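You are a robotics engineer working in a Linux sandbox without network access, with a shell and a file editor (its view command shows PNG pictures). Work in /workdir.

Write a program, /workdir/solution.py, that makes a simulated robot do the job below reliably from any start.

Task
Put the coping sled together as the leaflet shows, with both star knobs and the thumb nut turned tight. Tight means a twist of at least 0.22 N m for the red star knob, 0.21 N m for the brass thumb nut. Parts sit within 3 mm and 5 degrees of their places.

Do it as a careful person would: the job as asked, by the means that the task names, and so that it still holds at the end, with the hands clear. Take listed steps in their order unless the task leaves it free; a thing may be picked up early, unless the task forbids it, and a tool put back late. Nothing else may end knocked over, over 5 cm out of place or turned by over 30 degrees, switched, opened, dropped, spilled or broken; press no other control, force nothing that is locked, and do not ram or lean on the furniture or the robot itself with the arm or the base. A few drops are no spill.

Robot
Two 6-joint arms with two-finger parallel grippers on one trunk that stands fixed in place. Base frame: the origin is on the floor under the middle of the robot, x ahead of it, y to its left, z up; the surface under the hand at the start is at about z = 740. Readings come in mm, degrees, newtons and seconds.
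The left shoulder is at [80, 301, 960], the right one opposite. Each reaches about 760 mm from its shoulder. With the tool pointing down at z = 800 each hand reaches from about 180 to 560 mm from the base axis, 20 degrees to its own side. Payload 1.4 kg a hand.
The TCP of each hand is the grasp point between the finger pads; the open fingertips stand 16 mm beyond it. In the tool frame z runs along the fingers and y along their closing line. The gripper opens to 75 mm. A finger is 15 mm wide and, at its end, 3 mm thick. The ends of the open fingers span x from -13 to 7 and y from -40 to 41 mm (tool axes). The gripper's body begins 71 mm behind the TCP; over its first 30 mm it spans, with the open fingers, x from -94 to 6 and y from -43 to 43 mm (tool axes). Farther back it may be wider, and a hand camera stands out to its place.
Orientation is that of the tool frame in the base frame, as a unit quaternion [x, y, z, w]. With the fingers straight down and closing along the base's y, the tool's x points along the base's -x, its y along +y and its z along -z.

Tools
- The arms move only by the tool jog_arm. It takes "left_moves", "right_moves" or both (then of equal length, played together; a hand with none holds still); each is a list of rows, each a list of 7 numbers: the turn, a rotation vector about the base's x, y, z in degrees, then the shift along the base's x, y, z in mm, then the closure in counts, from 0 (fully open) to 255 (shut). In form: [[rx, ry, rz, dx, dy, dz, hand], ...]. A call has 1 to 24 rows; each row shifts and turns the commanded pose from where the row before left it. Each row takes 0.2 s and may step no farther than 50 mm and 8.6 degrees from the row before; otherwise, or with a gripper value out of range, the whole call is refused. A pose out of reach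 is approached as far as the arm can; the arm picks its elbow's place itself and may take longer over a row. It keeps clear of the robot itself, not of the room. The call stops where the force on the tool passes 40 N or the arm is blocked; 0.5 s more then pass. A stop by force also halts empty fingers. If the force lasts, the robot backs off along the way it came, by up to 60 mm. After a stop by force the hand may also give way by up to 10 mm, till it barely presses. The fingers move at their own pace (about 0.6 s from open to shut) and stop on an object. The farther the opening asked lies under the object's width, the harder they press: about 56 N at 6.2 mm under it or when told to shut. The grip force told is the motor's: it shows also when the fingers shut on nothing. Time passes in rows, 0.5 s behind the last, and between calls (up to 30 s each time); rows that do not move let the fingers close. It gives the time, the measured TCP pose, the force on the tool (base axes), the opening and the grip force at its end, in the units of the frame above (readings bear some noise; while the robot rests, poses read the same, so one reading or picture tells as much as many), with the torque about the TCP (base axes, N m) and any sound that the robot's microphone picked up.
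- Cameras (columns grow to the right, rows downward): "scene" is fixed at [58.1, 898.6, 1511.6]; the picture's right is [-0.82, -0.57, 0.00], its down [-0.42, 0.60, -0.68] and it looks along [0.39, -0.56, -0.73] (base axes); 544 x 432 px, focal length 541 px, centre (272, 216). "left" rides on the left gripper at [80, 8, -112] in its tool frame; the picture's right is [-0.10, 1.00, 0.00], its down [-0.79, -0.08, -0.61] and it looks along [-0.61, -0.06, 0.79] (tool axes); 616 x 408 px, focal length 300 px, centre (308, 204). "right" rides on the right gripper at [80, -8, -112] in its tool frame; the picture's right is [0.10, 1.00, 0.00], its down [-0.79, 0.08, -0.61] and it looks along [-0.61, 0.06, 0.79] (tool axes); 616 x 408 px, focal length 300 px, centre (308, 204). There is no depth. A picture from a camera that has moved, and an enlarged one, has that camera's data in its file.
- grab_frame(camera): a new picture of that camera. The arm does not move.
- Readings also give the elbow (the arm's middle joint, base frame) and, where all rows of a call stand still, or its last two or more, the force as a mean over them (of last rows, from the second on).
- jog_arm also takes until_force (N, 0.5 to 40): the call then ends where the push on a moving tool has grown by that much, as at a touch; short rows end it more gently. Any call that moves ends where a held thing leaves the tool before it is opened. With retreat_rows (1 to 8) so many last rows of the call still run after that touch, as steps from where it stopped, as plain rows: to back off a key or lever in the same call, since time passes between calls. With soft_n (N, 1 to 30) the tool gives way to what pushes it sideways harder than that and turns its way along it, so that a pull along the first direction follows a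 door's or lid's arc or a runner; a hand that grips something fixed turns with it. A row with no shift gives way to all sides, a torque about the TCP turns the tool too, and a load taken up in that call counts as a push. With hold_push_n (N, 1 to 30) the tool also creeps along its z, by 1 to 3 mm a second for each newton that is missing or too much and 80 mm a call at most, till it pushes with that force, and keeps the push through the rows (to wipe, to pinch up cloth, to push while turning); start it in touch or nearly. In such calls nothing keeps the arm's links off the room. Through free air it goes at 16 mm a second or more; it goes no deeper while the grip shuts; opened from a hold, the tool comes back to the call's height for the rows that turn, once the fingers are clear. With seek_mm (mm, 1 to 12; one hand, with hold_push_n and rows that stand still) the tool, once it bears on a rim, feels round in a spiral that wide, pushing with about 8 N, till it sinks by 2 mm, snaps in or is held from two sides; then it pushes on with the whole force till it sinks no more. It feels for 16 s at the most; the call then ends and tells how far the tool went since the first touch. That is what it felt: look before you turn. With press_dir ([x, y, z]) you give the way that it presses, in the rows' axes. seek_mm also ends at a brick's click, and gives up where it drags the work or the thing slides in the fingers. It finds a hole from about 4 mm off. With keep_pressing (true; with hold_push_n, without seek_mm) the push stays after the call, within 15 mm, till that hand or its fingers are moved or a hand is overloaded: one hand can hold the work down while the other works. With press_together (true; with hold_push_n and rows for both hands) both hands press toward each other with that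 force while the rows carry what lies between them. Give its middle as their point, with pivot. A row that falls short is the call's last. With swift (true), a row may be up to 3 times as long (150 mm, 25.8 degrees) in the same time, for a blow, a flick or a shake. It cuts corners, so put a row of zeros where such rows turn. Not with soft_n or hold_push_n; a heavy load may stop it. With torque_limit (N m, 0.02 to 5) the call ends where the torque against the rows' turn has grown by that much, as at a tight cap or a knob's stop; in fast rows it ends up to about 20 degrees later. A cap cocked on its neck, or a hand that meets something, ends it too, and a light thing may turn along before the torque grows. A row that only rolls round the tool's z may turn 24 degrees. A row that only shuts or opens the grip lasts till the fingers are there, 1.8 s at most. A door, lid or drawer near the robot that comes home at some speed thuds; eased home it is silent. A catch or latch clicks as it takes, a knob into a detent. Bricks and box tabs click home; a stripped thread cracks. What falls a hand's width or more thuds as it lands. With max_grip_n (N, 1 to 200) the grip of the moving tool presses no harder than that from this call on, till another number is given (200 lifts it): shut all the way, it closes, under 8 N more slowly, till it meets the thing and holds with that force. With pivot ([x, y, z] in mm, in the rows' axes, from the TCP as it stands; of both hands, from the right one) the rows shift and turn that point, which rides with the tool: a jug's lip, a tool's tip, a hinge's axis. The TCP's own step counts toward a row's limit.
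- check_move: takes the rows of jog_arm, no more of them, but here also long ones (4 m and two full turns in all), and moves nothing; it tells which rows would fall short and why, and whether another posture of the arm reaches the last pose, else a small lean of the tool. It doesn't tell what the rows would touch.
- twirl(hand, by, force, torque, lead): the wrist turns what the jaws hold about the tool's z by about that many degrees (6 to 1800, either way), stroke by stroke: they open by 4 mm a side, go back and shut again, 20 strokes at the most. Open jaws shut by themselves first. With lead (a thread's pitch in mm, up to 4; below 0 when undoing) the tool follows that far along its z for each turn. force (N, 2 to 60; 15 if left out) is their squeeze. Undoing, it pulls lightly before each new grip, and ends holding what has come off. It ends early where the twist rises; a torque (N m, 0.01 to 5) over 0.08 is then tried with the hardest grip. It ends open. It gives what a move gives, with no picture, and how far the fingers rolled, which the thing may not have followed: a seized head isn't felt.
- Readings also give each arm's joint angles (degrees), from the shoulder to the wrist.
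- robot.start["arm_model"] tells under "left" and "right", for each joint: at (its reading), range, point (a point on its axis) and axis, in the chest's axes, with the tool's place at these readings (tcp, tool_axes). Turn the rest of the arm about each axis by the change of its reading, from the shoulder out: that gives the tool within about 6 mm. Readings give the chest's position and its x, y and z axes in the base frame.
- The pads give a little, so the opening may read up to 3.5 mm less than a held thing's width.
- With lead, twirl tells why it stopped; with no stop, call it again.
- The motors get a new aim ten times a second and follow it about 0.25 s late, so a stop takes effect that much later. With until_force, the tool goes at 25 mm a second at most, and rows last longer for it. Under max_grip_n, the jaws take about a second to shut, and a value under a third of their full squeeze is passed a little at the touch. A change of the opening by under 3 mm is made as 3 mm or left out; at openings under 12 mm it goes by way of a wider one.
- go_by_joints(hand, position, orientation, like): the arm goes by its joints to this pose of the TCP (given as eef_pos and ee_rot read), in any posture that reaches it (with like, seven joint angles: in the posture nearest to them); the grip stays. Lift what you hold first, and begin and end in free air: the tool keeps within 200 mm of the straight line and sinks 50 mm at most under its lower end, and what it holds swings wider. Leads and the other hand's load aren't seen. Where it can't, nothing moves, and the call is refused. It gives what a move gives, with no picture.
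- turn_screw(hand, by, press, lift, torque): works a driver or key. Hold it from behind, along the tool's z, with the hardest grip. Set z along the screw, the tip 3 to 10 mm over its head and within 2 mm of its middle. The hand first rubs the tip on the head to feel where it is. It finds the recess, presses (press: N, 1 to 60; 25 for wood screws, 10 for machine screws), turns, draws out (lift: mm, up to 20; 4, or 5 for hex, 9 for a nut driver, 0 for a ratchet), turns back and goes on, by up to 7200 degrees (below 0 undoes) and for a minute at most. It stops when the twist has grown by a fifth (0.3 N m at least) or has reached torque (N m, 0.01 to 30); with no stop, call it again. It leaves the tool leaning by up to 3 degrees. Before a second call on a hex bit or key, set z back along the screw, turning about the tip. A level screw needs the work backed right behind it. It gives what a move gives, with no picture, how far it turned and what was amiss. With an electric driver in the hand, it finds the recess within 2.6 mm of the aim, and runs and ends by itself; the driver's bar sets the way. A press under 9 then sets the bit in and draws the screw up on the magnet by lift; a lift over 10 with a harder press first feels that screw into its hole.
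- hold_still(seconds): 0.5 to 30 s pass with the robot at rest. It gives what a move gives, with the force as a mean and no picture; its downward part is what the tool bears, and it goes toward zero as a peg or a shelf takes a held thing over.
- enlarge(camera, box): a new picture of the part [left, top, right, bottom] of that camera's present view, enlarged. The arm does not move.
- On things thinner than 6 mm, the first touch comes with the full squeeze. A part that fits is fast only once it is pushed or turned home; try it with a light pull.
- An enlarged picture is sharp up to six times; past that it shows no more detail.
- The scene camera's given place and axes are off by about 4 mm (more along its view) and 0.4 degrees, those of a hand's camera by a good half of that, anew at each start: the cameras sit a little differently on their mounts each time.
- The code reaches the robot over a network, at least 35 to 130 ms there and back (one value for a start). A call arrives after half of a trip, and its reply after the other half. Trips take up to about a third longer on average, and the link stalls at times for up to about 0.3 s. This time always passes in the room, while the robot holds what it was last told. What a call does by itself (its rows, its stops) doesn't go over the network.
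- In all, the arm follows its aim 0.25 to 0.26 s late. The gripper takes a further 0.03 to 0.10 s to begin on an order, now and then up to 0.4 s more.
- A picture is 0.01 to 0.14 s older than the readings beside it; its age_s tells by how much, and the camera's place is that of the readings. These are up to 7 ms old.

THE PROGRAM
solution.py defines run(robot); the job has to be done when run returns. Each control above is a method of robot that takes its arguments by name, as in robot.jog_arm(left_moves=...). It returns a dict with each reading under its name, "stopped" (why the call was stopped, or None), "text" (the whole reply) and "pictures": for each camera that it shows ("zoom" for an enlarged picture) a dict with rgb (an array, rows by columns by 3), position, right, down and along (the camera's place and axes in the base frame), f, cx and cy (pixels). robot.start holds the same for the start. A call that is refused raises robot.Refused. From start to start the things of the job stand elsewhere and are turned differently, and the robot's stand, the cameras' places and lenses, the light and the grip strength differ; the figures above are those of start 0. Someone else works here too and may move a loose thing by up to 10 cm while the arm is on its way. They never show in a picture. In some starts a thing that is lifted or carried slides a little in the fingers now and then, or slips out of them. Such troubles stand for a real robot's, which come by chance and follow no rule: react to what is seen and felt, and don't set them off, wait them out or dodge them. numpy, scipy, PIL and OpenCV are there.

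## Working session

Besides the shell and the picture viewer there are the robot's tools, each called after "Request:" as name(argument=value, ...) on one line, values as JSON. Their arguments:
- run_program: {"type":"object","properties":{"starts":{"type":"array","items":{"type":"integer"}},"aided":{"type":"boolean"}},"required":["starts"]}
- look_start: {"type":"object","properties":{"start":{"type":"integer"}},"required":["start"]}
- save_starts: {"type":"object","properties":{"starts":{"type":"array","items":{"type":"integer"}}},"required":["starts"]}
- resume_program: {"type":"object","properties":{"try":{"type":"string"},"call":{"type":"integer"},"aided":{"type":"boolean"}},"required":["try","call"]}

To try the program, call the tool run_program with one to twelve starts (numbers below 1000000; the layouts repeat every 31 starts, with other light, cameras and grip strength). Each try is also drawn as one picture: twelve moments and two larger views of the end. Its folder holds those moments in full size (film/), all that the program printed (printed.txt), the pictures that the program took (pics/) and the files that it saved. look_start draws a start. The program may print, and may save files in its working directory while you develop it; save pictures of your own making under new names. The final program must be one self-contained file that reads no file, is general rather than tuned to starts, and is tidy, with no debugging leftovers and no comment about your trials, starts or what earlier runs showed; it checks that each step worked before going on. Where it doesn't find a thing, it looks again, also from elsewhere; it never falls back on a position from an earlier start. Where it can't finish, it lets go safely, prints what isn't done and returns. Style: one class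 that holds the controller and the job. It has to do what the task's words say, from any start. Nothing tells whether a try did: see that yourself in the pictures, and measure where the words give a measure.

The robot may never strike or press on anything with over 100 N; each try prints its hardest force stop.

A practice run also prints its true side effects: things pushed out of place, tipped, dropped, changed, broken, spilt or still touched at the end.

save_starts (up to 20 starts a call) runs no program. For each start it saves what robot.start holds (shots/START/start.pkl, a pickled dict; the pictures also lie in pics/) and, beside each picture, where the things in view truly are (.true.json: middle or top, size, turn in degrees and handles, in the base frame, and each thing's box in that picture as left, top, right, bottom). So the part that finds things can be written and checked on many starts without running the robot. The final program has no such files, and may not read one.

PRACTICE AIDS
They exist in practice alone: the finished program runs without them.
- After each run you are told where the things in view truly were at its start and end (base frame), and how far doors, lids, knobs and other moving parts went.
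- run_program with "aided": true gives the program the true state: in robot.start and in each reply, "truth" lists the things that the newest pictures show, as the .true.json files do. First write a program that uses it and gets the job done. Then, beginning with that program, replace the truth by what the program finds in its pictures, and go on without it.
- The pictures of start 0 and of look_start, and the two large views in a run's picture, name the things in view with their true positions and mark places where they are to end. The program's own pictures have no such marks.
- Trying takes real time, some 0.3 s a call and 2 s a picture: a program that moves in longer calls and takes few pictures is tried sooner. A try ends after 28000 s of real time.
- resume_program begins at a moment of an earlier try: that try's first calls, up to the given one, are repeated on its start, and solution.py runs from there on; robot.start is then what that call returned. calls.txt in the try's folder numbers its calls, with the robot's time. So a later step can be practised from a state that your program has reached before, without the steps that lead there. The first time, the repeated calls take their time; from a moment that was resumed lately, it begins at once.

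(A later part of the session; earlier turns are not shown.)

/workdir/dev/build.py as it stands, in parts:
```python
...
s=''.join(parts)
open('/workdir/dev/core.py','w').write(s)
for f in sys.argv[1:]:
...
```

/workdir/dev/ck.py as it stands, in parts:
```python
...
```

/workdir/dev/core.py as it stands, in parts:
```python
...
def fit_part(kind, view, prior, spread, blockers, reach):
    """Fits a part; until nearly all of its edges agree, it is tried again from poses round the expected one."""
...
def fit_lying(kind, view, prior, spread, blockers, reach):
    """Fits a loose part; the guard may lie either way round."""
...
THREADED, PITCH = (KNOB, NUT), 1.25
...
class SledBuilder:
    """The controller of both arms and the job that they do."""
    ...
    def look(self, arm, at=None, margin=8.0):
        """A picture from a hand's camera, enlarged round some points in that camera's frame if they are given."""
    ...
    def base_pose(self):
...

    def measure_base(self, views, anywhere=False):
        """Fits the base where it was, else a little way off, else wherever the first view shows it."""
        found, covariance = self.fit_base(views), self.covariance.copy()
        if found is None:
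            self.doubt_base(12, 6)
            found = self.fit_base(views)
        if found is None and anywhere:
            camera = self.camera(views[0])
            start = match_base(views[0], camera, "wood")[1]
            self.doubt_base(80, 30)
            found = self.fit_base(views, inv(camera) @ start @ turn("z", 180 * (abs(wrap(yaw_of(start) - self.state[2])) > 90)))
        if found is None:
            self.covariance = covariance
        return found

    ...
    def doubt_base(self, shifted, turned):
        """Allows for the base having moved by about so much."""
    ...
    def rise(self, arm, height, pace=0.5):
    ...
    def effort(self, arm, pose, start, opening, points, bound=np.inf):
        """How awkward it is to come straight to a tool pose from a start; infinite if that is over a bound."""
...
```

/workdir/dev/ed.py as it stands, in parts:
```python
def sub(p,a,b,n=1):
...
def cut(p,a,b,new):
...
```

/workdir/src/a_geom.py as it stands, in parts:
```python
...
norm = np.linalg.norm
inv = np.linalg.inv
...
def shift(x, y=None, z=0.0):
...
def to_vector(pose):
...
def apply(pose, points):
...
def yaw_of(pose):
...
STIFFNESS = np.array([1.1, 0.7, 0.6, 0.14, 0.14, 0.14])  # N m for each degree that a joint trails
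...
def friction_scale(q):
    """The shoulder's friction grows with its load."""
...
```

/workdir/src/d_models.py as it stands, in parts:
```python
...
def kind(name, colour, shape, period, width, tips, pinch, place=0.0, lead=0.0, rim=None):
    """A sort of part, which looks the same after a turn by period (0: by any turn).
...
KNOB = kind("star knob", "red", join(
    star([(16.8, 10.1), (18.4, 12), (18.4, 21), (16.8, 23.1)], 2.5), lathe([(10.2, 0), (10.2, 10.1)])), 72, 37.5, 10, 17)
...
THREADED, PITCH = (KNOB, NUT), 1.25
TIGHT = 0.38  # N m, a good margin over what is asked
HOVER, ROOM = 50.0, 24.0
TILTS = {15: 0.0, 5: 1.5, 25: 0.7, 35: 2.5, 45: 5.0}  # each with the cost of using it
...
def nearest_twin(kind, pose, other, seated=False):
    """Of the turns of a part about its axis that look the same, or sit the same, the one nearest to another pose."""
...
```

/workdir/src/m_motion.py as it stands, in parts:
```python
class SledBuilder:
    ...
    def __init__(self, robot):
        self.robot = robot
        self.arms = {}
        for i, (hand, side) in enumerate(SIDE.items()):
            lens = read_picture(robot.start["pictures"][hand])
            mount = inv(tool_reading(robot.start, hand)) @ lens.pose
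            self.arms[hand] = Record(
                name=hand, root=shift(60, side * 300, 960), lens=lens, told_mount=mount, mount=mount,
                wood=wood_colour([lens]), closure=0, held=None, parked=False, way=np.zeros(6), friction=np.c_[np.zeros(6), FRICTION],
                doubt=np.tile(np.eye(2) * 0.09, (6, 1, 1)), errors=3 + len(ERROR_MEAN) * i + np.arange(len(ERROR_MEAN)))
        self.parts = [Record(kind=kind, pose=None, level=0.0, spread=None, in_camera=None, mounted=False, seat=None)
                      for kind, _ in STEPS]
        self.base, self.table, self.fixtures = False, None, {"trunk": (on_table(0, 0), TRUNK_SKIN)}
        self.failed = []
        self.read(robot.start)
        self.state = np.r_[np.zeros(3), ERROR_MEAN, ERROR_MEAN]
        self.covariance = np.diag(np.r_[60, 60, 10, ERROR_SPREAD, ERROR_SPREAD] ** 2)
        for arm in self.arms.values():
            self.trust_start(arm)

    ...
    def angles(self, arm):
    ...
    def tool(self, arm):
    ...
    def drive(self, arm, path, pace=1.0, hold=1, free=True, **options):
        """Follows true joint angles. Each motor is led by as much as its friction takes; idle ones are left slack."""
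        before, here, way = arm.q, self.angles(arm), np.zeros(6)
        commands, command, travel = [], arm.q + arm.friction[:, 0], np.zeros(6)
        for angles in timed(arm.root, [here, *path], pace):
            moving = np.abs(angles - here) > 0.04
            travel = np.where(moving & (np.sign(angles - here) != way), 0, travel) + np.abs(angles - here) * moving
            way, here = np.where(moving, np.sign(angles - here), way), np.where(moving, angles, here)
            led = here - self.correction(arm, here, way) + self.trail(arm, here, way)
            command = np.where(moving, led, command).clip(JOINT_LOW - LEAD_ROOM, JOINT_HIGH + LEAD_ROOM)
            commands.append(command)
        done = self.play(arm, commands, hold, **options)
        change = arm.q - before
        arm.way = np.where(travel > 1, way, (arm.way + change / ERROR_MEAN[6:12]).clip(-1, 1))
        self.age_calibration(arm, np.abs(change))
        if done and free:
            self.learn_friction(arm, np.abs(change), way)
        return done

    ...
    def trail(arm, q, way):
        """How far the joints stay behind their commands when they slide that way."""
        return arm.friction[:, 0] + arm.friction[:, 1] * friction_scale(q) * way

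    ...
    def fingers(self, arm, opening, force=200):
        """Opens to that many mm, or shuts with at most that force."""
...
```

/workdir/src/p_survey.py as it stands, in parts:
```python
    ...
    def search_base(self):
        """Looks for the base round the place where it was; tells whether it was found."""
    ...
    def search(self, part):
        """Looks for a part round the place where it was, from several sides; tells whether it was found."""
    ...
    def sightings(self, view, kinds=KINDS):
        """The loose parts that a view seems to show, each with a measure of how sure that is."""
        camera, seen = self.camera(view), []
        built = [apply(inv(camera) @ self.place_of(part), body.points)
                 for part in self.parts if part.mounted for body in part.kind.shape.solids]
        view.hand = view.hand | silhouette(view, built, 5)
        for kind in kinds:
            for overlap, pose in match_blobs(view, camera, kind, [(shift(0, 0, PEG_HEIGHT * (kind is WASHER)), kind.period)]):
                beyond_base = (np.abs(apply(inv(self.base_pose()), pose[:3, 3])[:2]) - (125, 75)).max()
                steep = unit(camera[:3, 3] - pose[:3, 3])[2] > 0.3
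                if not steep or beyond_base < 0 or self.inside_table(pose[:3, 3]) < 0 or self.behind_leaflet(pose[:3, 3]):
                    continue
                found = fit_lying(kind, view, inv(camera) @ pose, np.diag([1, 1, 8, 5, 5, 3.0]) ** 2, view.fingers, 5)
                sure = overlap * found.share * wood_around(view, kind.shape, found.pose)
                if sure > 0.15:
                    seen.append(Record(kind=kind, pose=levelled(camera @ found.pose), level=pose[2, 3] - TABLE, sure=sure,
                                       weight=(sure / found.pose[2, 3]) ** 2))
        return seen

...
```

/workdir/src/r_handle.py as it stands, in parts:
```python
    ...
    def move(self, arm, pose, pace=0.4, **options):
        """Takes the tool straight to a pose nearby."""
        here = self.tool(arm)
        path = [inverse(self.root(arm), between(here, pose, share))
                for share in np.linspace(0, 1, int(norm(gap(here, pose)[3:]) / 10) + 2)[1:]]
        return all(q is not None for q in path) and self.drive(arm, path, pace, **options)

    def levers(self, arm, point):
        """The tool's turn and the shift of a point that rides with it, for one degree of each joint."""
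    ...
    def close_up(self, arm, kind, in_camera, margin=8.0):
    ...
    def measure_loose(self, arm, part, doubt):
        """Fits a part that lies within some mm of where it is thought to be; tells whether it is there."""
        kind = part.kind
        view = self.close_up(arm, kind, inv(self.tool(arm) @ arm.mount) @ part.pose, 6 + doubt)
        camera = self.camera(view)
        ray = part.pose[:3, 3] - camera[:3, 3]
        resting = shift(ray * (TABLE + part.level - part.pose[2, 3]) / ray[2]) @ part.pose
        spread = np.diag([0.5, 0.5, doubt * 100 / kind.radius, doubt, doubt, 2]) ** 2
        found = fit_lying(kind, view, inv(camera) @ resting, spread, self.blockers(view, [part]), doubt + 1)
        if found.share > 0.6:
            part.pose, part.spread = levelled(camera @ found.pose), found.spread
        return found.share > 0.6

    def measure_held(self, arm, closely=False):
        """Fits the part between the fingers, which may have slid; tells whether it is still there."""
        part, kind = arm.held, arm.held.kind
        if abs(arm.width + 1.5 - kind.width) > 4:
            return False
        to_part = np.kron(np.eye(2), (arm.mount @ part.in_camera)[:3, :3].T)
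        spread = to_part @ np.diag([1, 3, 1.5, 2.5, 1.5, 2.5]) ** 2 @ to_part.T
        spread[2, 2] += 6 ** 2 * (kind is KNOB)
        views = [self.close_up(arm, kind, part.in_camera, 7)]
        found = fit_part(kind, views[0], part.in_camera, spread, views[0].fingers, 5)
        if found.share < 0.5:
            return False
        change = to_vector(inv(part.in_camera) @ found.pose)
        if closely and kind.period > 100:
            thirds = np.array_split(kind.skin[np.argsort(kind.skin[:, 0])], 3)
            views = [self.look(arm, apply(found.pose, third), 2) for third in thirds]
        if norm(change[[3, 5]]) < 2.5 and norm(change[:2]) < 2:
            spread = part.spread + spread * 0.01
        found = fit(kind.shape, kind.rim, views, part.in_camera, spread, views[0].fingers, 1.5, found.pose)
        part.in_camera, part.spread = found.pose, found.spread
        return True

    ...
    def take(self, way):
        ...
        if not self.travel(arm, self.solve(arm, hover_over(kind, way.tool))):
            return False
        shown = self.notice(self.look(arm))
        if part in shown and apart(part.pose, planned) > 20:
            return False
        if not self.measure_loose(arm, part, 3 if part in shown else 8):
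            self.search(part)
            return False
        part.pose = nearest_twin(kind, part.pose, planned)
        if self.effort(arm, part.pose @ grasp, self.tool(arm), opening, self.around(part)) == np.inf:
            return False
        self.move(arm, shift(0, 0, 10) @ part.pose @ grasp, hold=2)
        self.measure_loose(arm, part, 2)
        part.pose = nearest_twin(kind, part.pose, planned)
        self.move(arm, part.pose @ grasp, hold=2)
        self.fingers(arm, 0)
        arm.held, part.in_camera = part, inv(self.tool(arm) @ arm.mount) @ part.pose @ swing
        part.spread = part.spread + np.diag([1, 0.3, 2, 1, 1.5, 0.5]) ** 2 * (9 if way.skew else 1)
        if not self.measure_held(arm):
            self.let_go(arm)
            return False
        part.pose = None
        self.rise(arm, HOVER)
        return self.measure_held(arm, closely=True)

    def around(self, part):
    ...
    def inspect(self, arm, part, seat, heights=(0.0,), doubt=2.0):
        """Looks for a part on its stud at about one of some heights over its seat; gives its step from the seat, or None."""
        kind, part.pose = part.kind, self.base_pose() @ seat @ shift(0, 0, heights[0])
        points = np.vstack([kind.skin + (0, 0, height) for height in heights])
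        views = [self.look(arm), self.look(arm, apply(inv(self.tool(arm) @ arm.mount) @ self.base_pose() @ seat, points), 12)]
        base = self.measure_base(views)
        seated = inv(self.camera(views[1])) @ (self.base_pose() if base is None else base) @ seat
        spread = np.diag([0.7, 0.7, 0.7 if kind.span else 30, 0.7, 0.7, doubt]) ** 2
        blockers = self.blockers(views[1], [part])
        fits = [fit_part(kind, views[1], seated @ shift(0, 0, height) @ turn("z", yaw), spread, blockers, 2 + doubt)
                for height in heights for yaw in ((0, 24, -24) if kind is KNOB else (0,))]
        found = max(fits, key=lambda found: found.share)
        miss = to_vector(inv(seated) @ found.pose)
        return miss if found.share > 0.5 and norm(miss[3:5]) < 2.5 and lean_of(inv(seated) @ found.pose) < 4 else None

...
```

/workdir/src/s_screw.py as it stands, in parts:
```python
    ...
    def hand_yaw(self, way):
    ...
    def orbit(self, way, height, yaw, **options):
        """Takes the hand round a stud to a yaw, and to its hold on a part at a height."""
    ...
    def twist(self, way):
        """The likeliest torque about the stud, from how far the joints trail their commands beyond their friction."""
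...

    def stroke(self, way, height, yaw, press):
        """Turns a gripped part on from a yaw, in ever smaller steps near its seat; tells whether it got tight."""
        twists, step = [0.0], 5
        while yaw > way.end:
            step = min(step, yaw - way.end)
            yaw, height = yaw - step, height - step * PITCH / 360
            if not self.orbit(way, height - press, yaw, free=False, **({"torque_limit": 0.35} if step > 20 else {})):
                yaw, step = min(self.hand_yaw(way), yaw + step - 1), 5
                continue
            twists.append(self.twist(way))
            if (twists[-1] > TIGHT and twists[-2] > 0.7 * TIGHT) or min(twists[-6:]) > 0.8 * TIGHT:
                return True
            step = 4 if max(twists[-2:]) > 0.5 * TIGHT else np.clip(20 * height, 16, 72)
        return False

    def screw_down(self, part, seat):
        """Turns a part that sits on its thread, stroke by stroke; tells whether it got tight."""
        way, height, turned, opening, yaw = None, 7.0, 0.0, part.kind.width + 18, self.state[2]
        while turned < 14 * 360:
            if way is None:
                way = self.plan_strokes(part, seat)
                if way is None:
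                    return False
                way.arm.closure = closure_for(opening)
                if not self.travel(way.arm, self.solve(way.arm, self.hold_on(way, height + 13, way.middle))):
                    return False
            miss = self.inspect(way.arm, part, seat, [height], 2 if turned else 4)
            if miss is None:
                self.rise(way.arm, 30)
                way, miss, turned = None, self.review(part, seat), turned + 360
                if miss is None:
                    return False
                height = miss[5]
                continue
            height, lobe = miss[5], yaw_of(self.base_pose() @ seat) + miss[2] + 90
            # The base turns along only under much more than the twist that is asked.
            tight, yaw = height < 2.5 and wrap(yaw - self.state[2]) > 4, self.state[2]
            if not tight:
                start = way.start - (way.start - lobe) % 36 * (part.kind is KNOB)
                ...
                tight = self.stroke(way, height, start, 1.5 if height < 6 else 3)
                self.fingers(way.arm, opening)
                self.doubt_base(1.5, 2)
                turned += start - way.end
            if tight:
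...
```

```bash
cd /workdir; sed -n '1,/^\[211/p' runs/041_start10/log.txt | cut -c1-150 | sed 's/measure_/m_/; s/| sh.*//' 
```

```text
[36 45s] look_round True [489. -39. 264.] 
[36 45s] plan_slide [-0.  0.  0.] 0 parts
[36 45s] choose block l t15 c28.4 relay
True [ [438. 199. 741.] 98 h 180 to [430. 460. 740.] -180
[40 76s] m_loose sh 1.00/1.00 n 120 d [-0.   0.3 -0.1  2.1 -0.1  2.5]
[42 78s] m_loose sh 1.00/1.00 n 120 d [-0.1  0.5 -0.1  1.9 -0.4  2.4]
[45 81s] m_held True w 25.0 sh 1.00/1.00 n 78 d [ 0.1  0.2  0.1  1.  -1.5 -0.4]
[50 83s] m_held True w 25.0 sh 1.00/0.97 n 96 d [ 0.   0.1  0.  -0.2 -0.  -0.2]
[50 83s] take True
[52 87s] m_held True w 25.0 sh 1.00/0.99 n 79 d [ 0.1 -0.1 -0.   0.  -0.   0. ]
[57 93s] m_loose sh 1.00/1.00 n 120 d [ 0.1  0.4 -0.1  1.  -0.6  3. ]
[57 93s] choose guard l t15 c20.7 relay
True [ [509. 241. 742.] -97 h 180 to [450. 160. 740.] 180
[60 104s] m_loose sh 1.00/1.00 n 137 d [ 0.1  0.5  0.1  1.2 -0.3  1.4]
[62 107s] m_loose sh 1.00/0.97 n 126 d [ 0.3  0.3  0.1  1.7 -0.8  1.9]
[65 110s] m_held True w 5.3 sh 1.00/0.98 n 102 d [-0.3  0.4 -0.2 -0.5  0.5 -0.6]
[70 112s] m_held True w 5.3 sh 1.00/1.00 n 148 d [ 0.   0.1 -0.  -0.2  0.  -0. ]
[70 112s] take True
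[72 116s] m_held True w 5.3 sh 1.00/0.97 n 103 d [ 0.  -0.2 -0.   0.1 -0.  -0.3]
[77 121s] m_loose sh 1.00/1.00 n 119 d [ 0.4 -0.1  0.   0.1  0.6  2.3]
[77 121s] choose guard r t35 c13.5
True [ [451. 160. 742.] -180 h 180 to [549. -45. 752.] -96
[81 131s] m_loose sh 0.21/0.16 n 30 d [ 0.1  0.1  0.9 -2.7  6.1 -0.1]
[83 135s] search chip guard [494. 209. 741.]
[83 135s] take False
[83 135s] choose guard l t15 c23.6 relay
True [ [494. 209. 741.] -179 h 180 to [450. 240. 740.] -135
[86 148s] take False
[86 148s] choose block l t15 c26.7 relay
True [ [316. 164. 740.] 108 h 180 to [490. 360. 740.] -180
[89 157s] m_loose sh 1.00/1.00 n 120 d [ 0.   0.1  0.   2.8 -0.2  3.3]
[91 160s] m_loose sh 1.00/1.00 n 120 d [ 0.1  0.3 -0.1  3.   0.2  3. ]
[94 162s] m_held True w 25.0 sh 1.00/1.00 n 78 d [ 0.2  0.1 -0.1  1.1 -0.8 -0.2]
[99 164s] m_held True w 25.0 sh 1.00/0.96 n 95 d [-0.   0.1  0.  -0.2  0.  -0.2]
[99 164s] take True
[101 168s] m_held True w 25.0 sh 1.00/1.00 n 78 d [-0. -0.  0.  0.  0.  0.]
[106 175s] m_loose sh 1.00/1.00 n 120 d [-0.1  0.4  0.   0.2 -0.3  2.1]
[106 175s] choose guard l t15k15 c23.6 relay
True [ [492. 209. 742.] -179 h 180 to [390. 160. 740.] -135
[109 185s] m_loose sh 1.00/0.91 n 107 d [-0.5  0.2 -0.1  0.6  0.3  0.6]
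[111 188s] m_loose sh 1.00/0.97 n 98 d [-0.4  0.1  0.2  0.9  0.3  1.7]
[114 191s] m_held True w 5.3 sh 1.00/1.00 n 102 d [ 0.2 -0.   0.5 -0.5  1.7 -0.1]
[119 193s] m_held True w 5.3 sh 1.00/1.00 n 150 d [ 0.  -0.1 -0.1 -0.2  0.  -0.3]
[119 193s] take True
[121 195s] m_held True w 5.3 sh 1.00/0.97 n 102 d [-0.  -0.  -0.1 -0.1  0.  -0.1]
[126 201s] m_loose sh 1.00/1.00 n 119 d [0.2 0.3 0.2 1.3 1.  2.4]
[126 201s] choose guard r t35 c12.6
True [ [390. 160. 742.] -135 h 180 to [549. -45. 752.] -96
[130 210s] m_loose sh 1.00/1.00 n 119 d [ 0.2 -0.  -0.3  5.9  4.1  0.7]
[132 213s] m_loose sh 0.99/0.98 n 98 d [ 0.2 -0.1 -0.1  1.6  0.   1.1]
[135 216s] m_held True w 5.3 sh 1.00/1.00 n 72 d [-0.5 -0.2  0.3 -0.1  0.3  0.2]
[140 218s] m_held True w 5.3 sh 1.00/1.00 n 129 d [ 0.1 -0.  -0.1  0.1  0.1  0.1]
[140 218s] take True
[142 222s] m_held True w 5.3 sh 1.00/1.00 n 70 d [-0.   0.1 -0.1  0.3  0.1  0.2]
[144 222s] misfit z24 [  0.7  -0.9   0.9  -2.9   9.7 -15. ] 
[147 224s] misfit z23 [ 0.3 -0.4  0.2 -0.3  2.2 -3.7] 
[150 225s] misfit z23 [ 0.  -0.4  0.1 -0.2  1.7 -4.4] 
[153 227s] misfit z23 [-0.4 -0.5 -0.   0.4  0.1 -5.3] 
[156 228s] misfit z23 [-0.7  0.1 -0.1 -3.3 -1.8 -8.6] 
[159 230s] misfit z23 [-0.1  0.3  0.1 -4.3  0.5 -7.3] 
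[162 231s] misfit z23 [-0.2 -0.5  0.   0.2  0.9 -4.5] 
[165 233s] misfit z23 [-0.2 -0.5  0.1  0.2  0.9 -4.5] 
[168 234s] misfit z23 [-0.2 -0.4  0.  -0.2  0.8 -5. ] 
[171 236s] misfit z23 [-0.6 -0.2 -0.1 -1.3 -1.7 -6.6] 
[174 237s] misfit z23 [ 0.2  0.4 -0.3 -3.2  1.3 -5.4] 
[177 238s] misfit z23 [-0.2  0.  -0.1 -2.1 -0.4 -6.1] 
[177 238s] aim 0.6599684445901428
[181 241s] misfit z24 [-0.2 -0.  -0.2 -1.8 -0.3 -2.5] 
[182 245s] wiggle 
[184 245s] misfit z24 [ -1.2   1.4   0.6 -10.8  -3.8  -3.6] 
[184 245s] enter False
[187 248s] m_held True w 5.3 sh 1.00/1.00 n 69 d [ 0.  -0.2 -0.1  3.5  0.5  2. ]
[189 248s] misfit z23 [ 0.9 -0.4  0.   2.1  6.  -4.7] 
[192 250s] misfit z23 [-1.  -0.2 -0.4 -1.2 -1.5 -9. ] 
[195 251s] misfit z23 [-0.3  0.1 -0.1 -2.9  0.4 -7.7] 
[198 253s] misfit z23 [-0.7 -0.  -0.3 -2.3 -1.  -8.3] 
[198 253s] aim 0.8959328870714882
[202 256s] misfit z24 [-0.5 -0.4 -0.3 -0.7  0.2 -2.3] 
[203 260s] wiggle 
[205 260s] misfit z24 [-0.6 -0.7  0.3 -0.2  0.1  8.7] 
[205 260s] enter True
[206 262s] lower True 2.7
[206 262s] thread_on True
   #207 jog_arm: right hand out of reach, approached as far as the arm can: row 1 (row 1: the arm can't take that pose from this posture; short by 0.0
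[211 266s] inspect [ 0.1 -0.2 -0.2  0.1  0.1  1.6] sh 1.00/0.86 n 96 d [ 0.1 -0.2 -0.2  0.1  0.1  1.6]
```

```bash
cd /workdir; cp -r src /tmp/src_041; cat > /tmp/e.py <<'E'
import sys;sys.path.insert(0,'/workdir/dev')
from ed import *
H='src/r_handle.py'
# round parts: no turn about their own axis
sub(H,'''spread = np.diag([0.5, 0.5, doubt * 100 / kind.radius, doubt, doubt, 2]) ** 2''','''spread = np.diag([0.5, 0.5, doubt * 100 / kind.radius if kind.period else 0.5, doubt, doubt, 2]) ** 2''')
sub(H,'''0.7 if kind.span else 30, 0.7''','''30 if kind is KNOB else 0.7, 0.7''')
sub('src/p_survey.py','''                found = fit_lying(kind, view, inv(camera) @ pose, np.diag([1, 1, 8, 5, 5, 3.0]) ** 2, view.fingers, 5)
''','''                spread = np.diag([1, 1, 8 if kind.period else 0.5, 5, 5, 3]) ** 2
                found = fit_lying(kind, view, inv(camera) @ pose, spread, view.fingers, 5)
''')
sub(H,'''        return all(q is not None for q in path) and self.drive(arm, path, pace, **options)

    def levers''','''        near = all(q is not None and np.abs(q - arm.q).max() < 60 for q in path)
        return near and self.drive(arm, path, pace, **options)

    def levers''')
sub(H,'''        views = [self.close_up(arm, kind, part.in_camera, 7)]
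        found = fit_part(kind, views[0], part.in_camera, spread, views[0].fingers, 5)
        if found.share < 0.5:
            return False
''','''        for slid in np.arange(0, kind.height - kind.tips, 8):
            expected = part.in_camera @ shift(0, 0, -slid)
            views = [self.close_up(arm, kind, expected, 7)]
            found = fit_part(kind, views[0], expected, spread * (4 if slid else 1), views[0].fingers, 5)
            if found.share > 0.5:
                break
        else:
            return False
''')
sub(H,'''views, part.in_camera, spread, views[0].fingers, 1.5, found.pose)''','''views, expected, spread, views[0].fingers, 1.5, found.pose)''')
sub(H,'''        change = to_vector(inv(part.in_camera) @ found.pose)
''','''        change = to_vector(inv(part.in_camera) @ found.pose)
''')
sub(H,'''        if norm(change[[3, 5]]) < 2.5 and norm(change[:2]) < 2:
            spread = part.spread + spread * 0.01
''','''        if not slid and norm(change[[3, 5]]) < 2.5 and norm(change[:2]) < 2:
            spread = part.spread + spread * 0.01
''')
cut(H,'''        part.pose = nearest_twin(kind, part.pose, planned)
        if self.effort(arm, part.pose @ grasp''','''        self.fingers(arm, 0)
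        arm.held''','''        part.pose = nearest_twin(kind, part.pose, planned)
        if abs(yaw_of(inv(planned) @ part.pose)) > 20:
            return False
        if self.effort(arm, part.pose @ grasp, self.tool(arm), opening, self.around(part)) == np.inf:
            return False
        self.move(arm, shift(0, 0, 10) @ part.pose @ grasp, hold=2)
        if not self.measure_loose(arm, part, 2) and not self.measure_loose(arm, part, 6):
            self.rise(arm, HOVER)
            self.search(part)
            return False
        part.pose = nearest_twin(kind, part.pose, planned)
        self.move(arm, part.pose @ grasp, hold=2)
''')
M='src/m_motion.py'
sub(M,'''parked=False, way=np.zeros(6), friction''','''parked=False, way=np.zeros(6), preload=np.zeros(6), friction''')
sub(M,'''arm.q + arm.friction[:, 0], np.zeros(6)''','''arm.q + self.trail(arm, arm.q, 0), np.zeros(6)''')
sub(M,'''        return arm.friction[:, 0] + arm.friction[:, 1] * friction_scale(q) * way''','''        return arm.preload + arm.friction[:, 0] + arm.friction[:, 1] * friction_scale(q) * way''')
S='src/s_screw.py'
cut(S,'''    def stroke(''','''    def screw_down''','''    def stroke(self, way, height, yaw, press):
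        """Turns a gripped part on from a yaw, in ever smaller steps near its seat; tells whether it got tight.

        Once the twist rises, the hand bears down on the part, so that the base does not turn along.
        """
        arm, twists, step = way.arm, [0.0], 5
        while yaw > way.end:
            step = min(step, yaw - way.end)
            yaw, height = yaw - step, height - step * PITCH / 360
            if not self.orbit(way, height - press, yaw, free=False, **({"torque_limit": 0.35} if step > 20 else {})):
                yaw, step = min(self.hand_yaw(way), yaw + step - 1), 5
                continue
            twists.append(self.twist(way))
            if (twists[-1] > TIGHT and twists[-2] > 0.7 * TIGHT) or min(twists[-6:]) > 0.8 * TIGHT:
                return True
            rising = max(twists[-2:]) > 0.4 * TIGHT
            step = 4 if rising else np.clip(20 * height, 16, 72)
            down = -self.levers(arm, apply(self.base_pose() @ way.seat, (0, 0, 10)))[5]
            arm.preload = np.degrees(down) / 1000 / STIFFNESS * BEARING * (rising and height < 2.5)
        return False

''')
sub(S,'''                self.fingers(way.arm, opening)
                self.doubt_base(1.5, 2)
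''','''                if way.arm.preload.any():
                    way.arm.preload = np.zeros(6)
                    self.drive(way.arm, [self.angles(way.arm)], free=False)
                self.fingers(way.arm, opening)
                self.doubt_base(1.5, 2)
''')
sub(S,'''                self.rise(way.arm, 30)
                return True
''','''                self.rise(way.arm, 30)
                if self.measure_base([self.look(way.arm)], anywhere=True) is None:
                    self.search_base()
                return True
''')
sub('src/d_models.py','''HOVER, ROOM''','''BEARING = 8.0  # N, with which the hand holds the base down while it tightens
HOVER, ROOM''')
E
python3 /tmp/e.py && cat dev/build.py dev/t21.py dev/cks.py; python3 dev/cks.py 041_start2 | tail -20
```

```text
import sys,glob,pickle,base64
parts=[open(f).read() for f in sorted(glob.glob('/workdir/src/[a-z]_*.py'))]
s=''.join(parts)
open('/workdir/dev/core.py','w').write(s)
for f in sys.argv[1:]:
    if ':' in f:
        run,n=f.split(':');h=open(f'/workdir/runs/{run}/ck.pkl','rb');b=None
        while 1:
            try: e=pickle.load(h)
            except EOFError: break
            if e[0]==int(n): b=e[2]
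        s+='\n\nCKN=%s\nCK=%r\n'%(n,base64.b64encode(b))
    else: s+='\n\n'+open(f).read()
open('/workdir/solution.py','w').write(s)
def run(robot):
    if 'CK' in globals():
        S=resumed(robot);S.read(S.robot.hold_still(seconds=.5))
        for arm in S.arms.values(): S.take_over(arm)
        for kind,seat in STEPS[sum(p.mounted for p in S.parts):]:
            if not S.mount(kind,seat): say('not done',kind.name);return
    else:
        S=SledBuilder(Spy(robot));S.build()
    say('mounted',sum(p.mounted for p in S.parts),{k:round(_time.time()-v if k=='t0' else v) for k,v in TIMES.items()},'cpu',round(_time.process_time()))
import pickle,sys
h=open('/workdir/runs/%s/ck.pkl'%sys.argv[1],'rb')
while 1:
    try: e=pickle.load(h);print('%d:%s'%e[:2],end=' ')
    except EOFError: break
print()
36:slide 57:slide 69:slide 69:guard 104:block 155:block 197:spacer 228:spacer 279:bar 318:washer 351:washer 414:knob 602:knob 817:grip 880:nut 
```

```bash
cd /workdir; cat > dev/noscrew.py <<'E'
SledBuilder.screw_down=lambda S,p,s:True
_cs=SledBuilder.check_seat
SledBuilder.check_seat=lambda S,p,s:_cs(S,p,s@shift(0,0,7.3*(p.kind in THREADED)))
E
python3 dev/build.py dev/spy.py dev/ck.py dev/trace.py dev/noscrew.py dev/t21.py && python3 -m py_compile solution.py && python3 -m pyflakes dev/core.py 2>&1 | head
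```

```text
python3.13: No module named pyflakes
```

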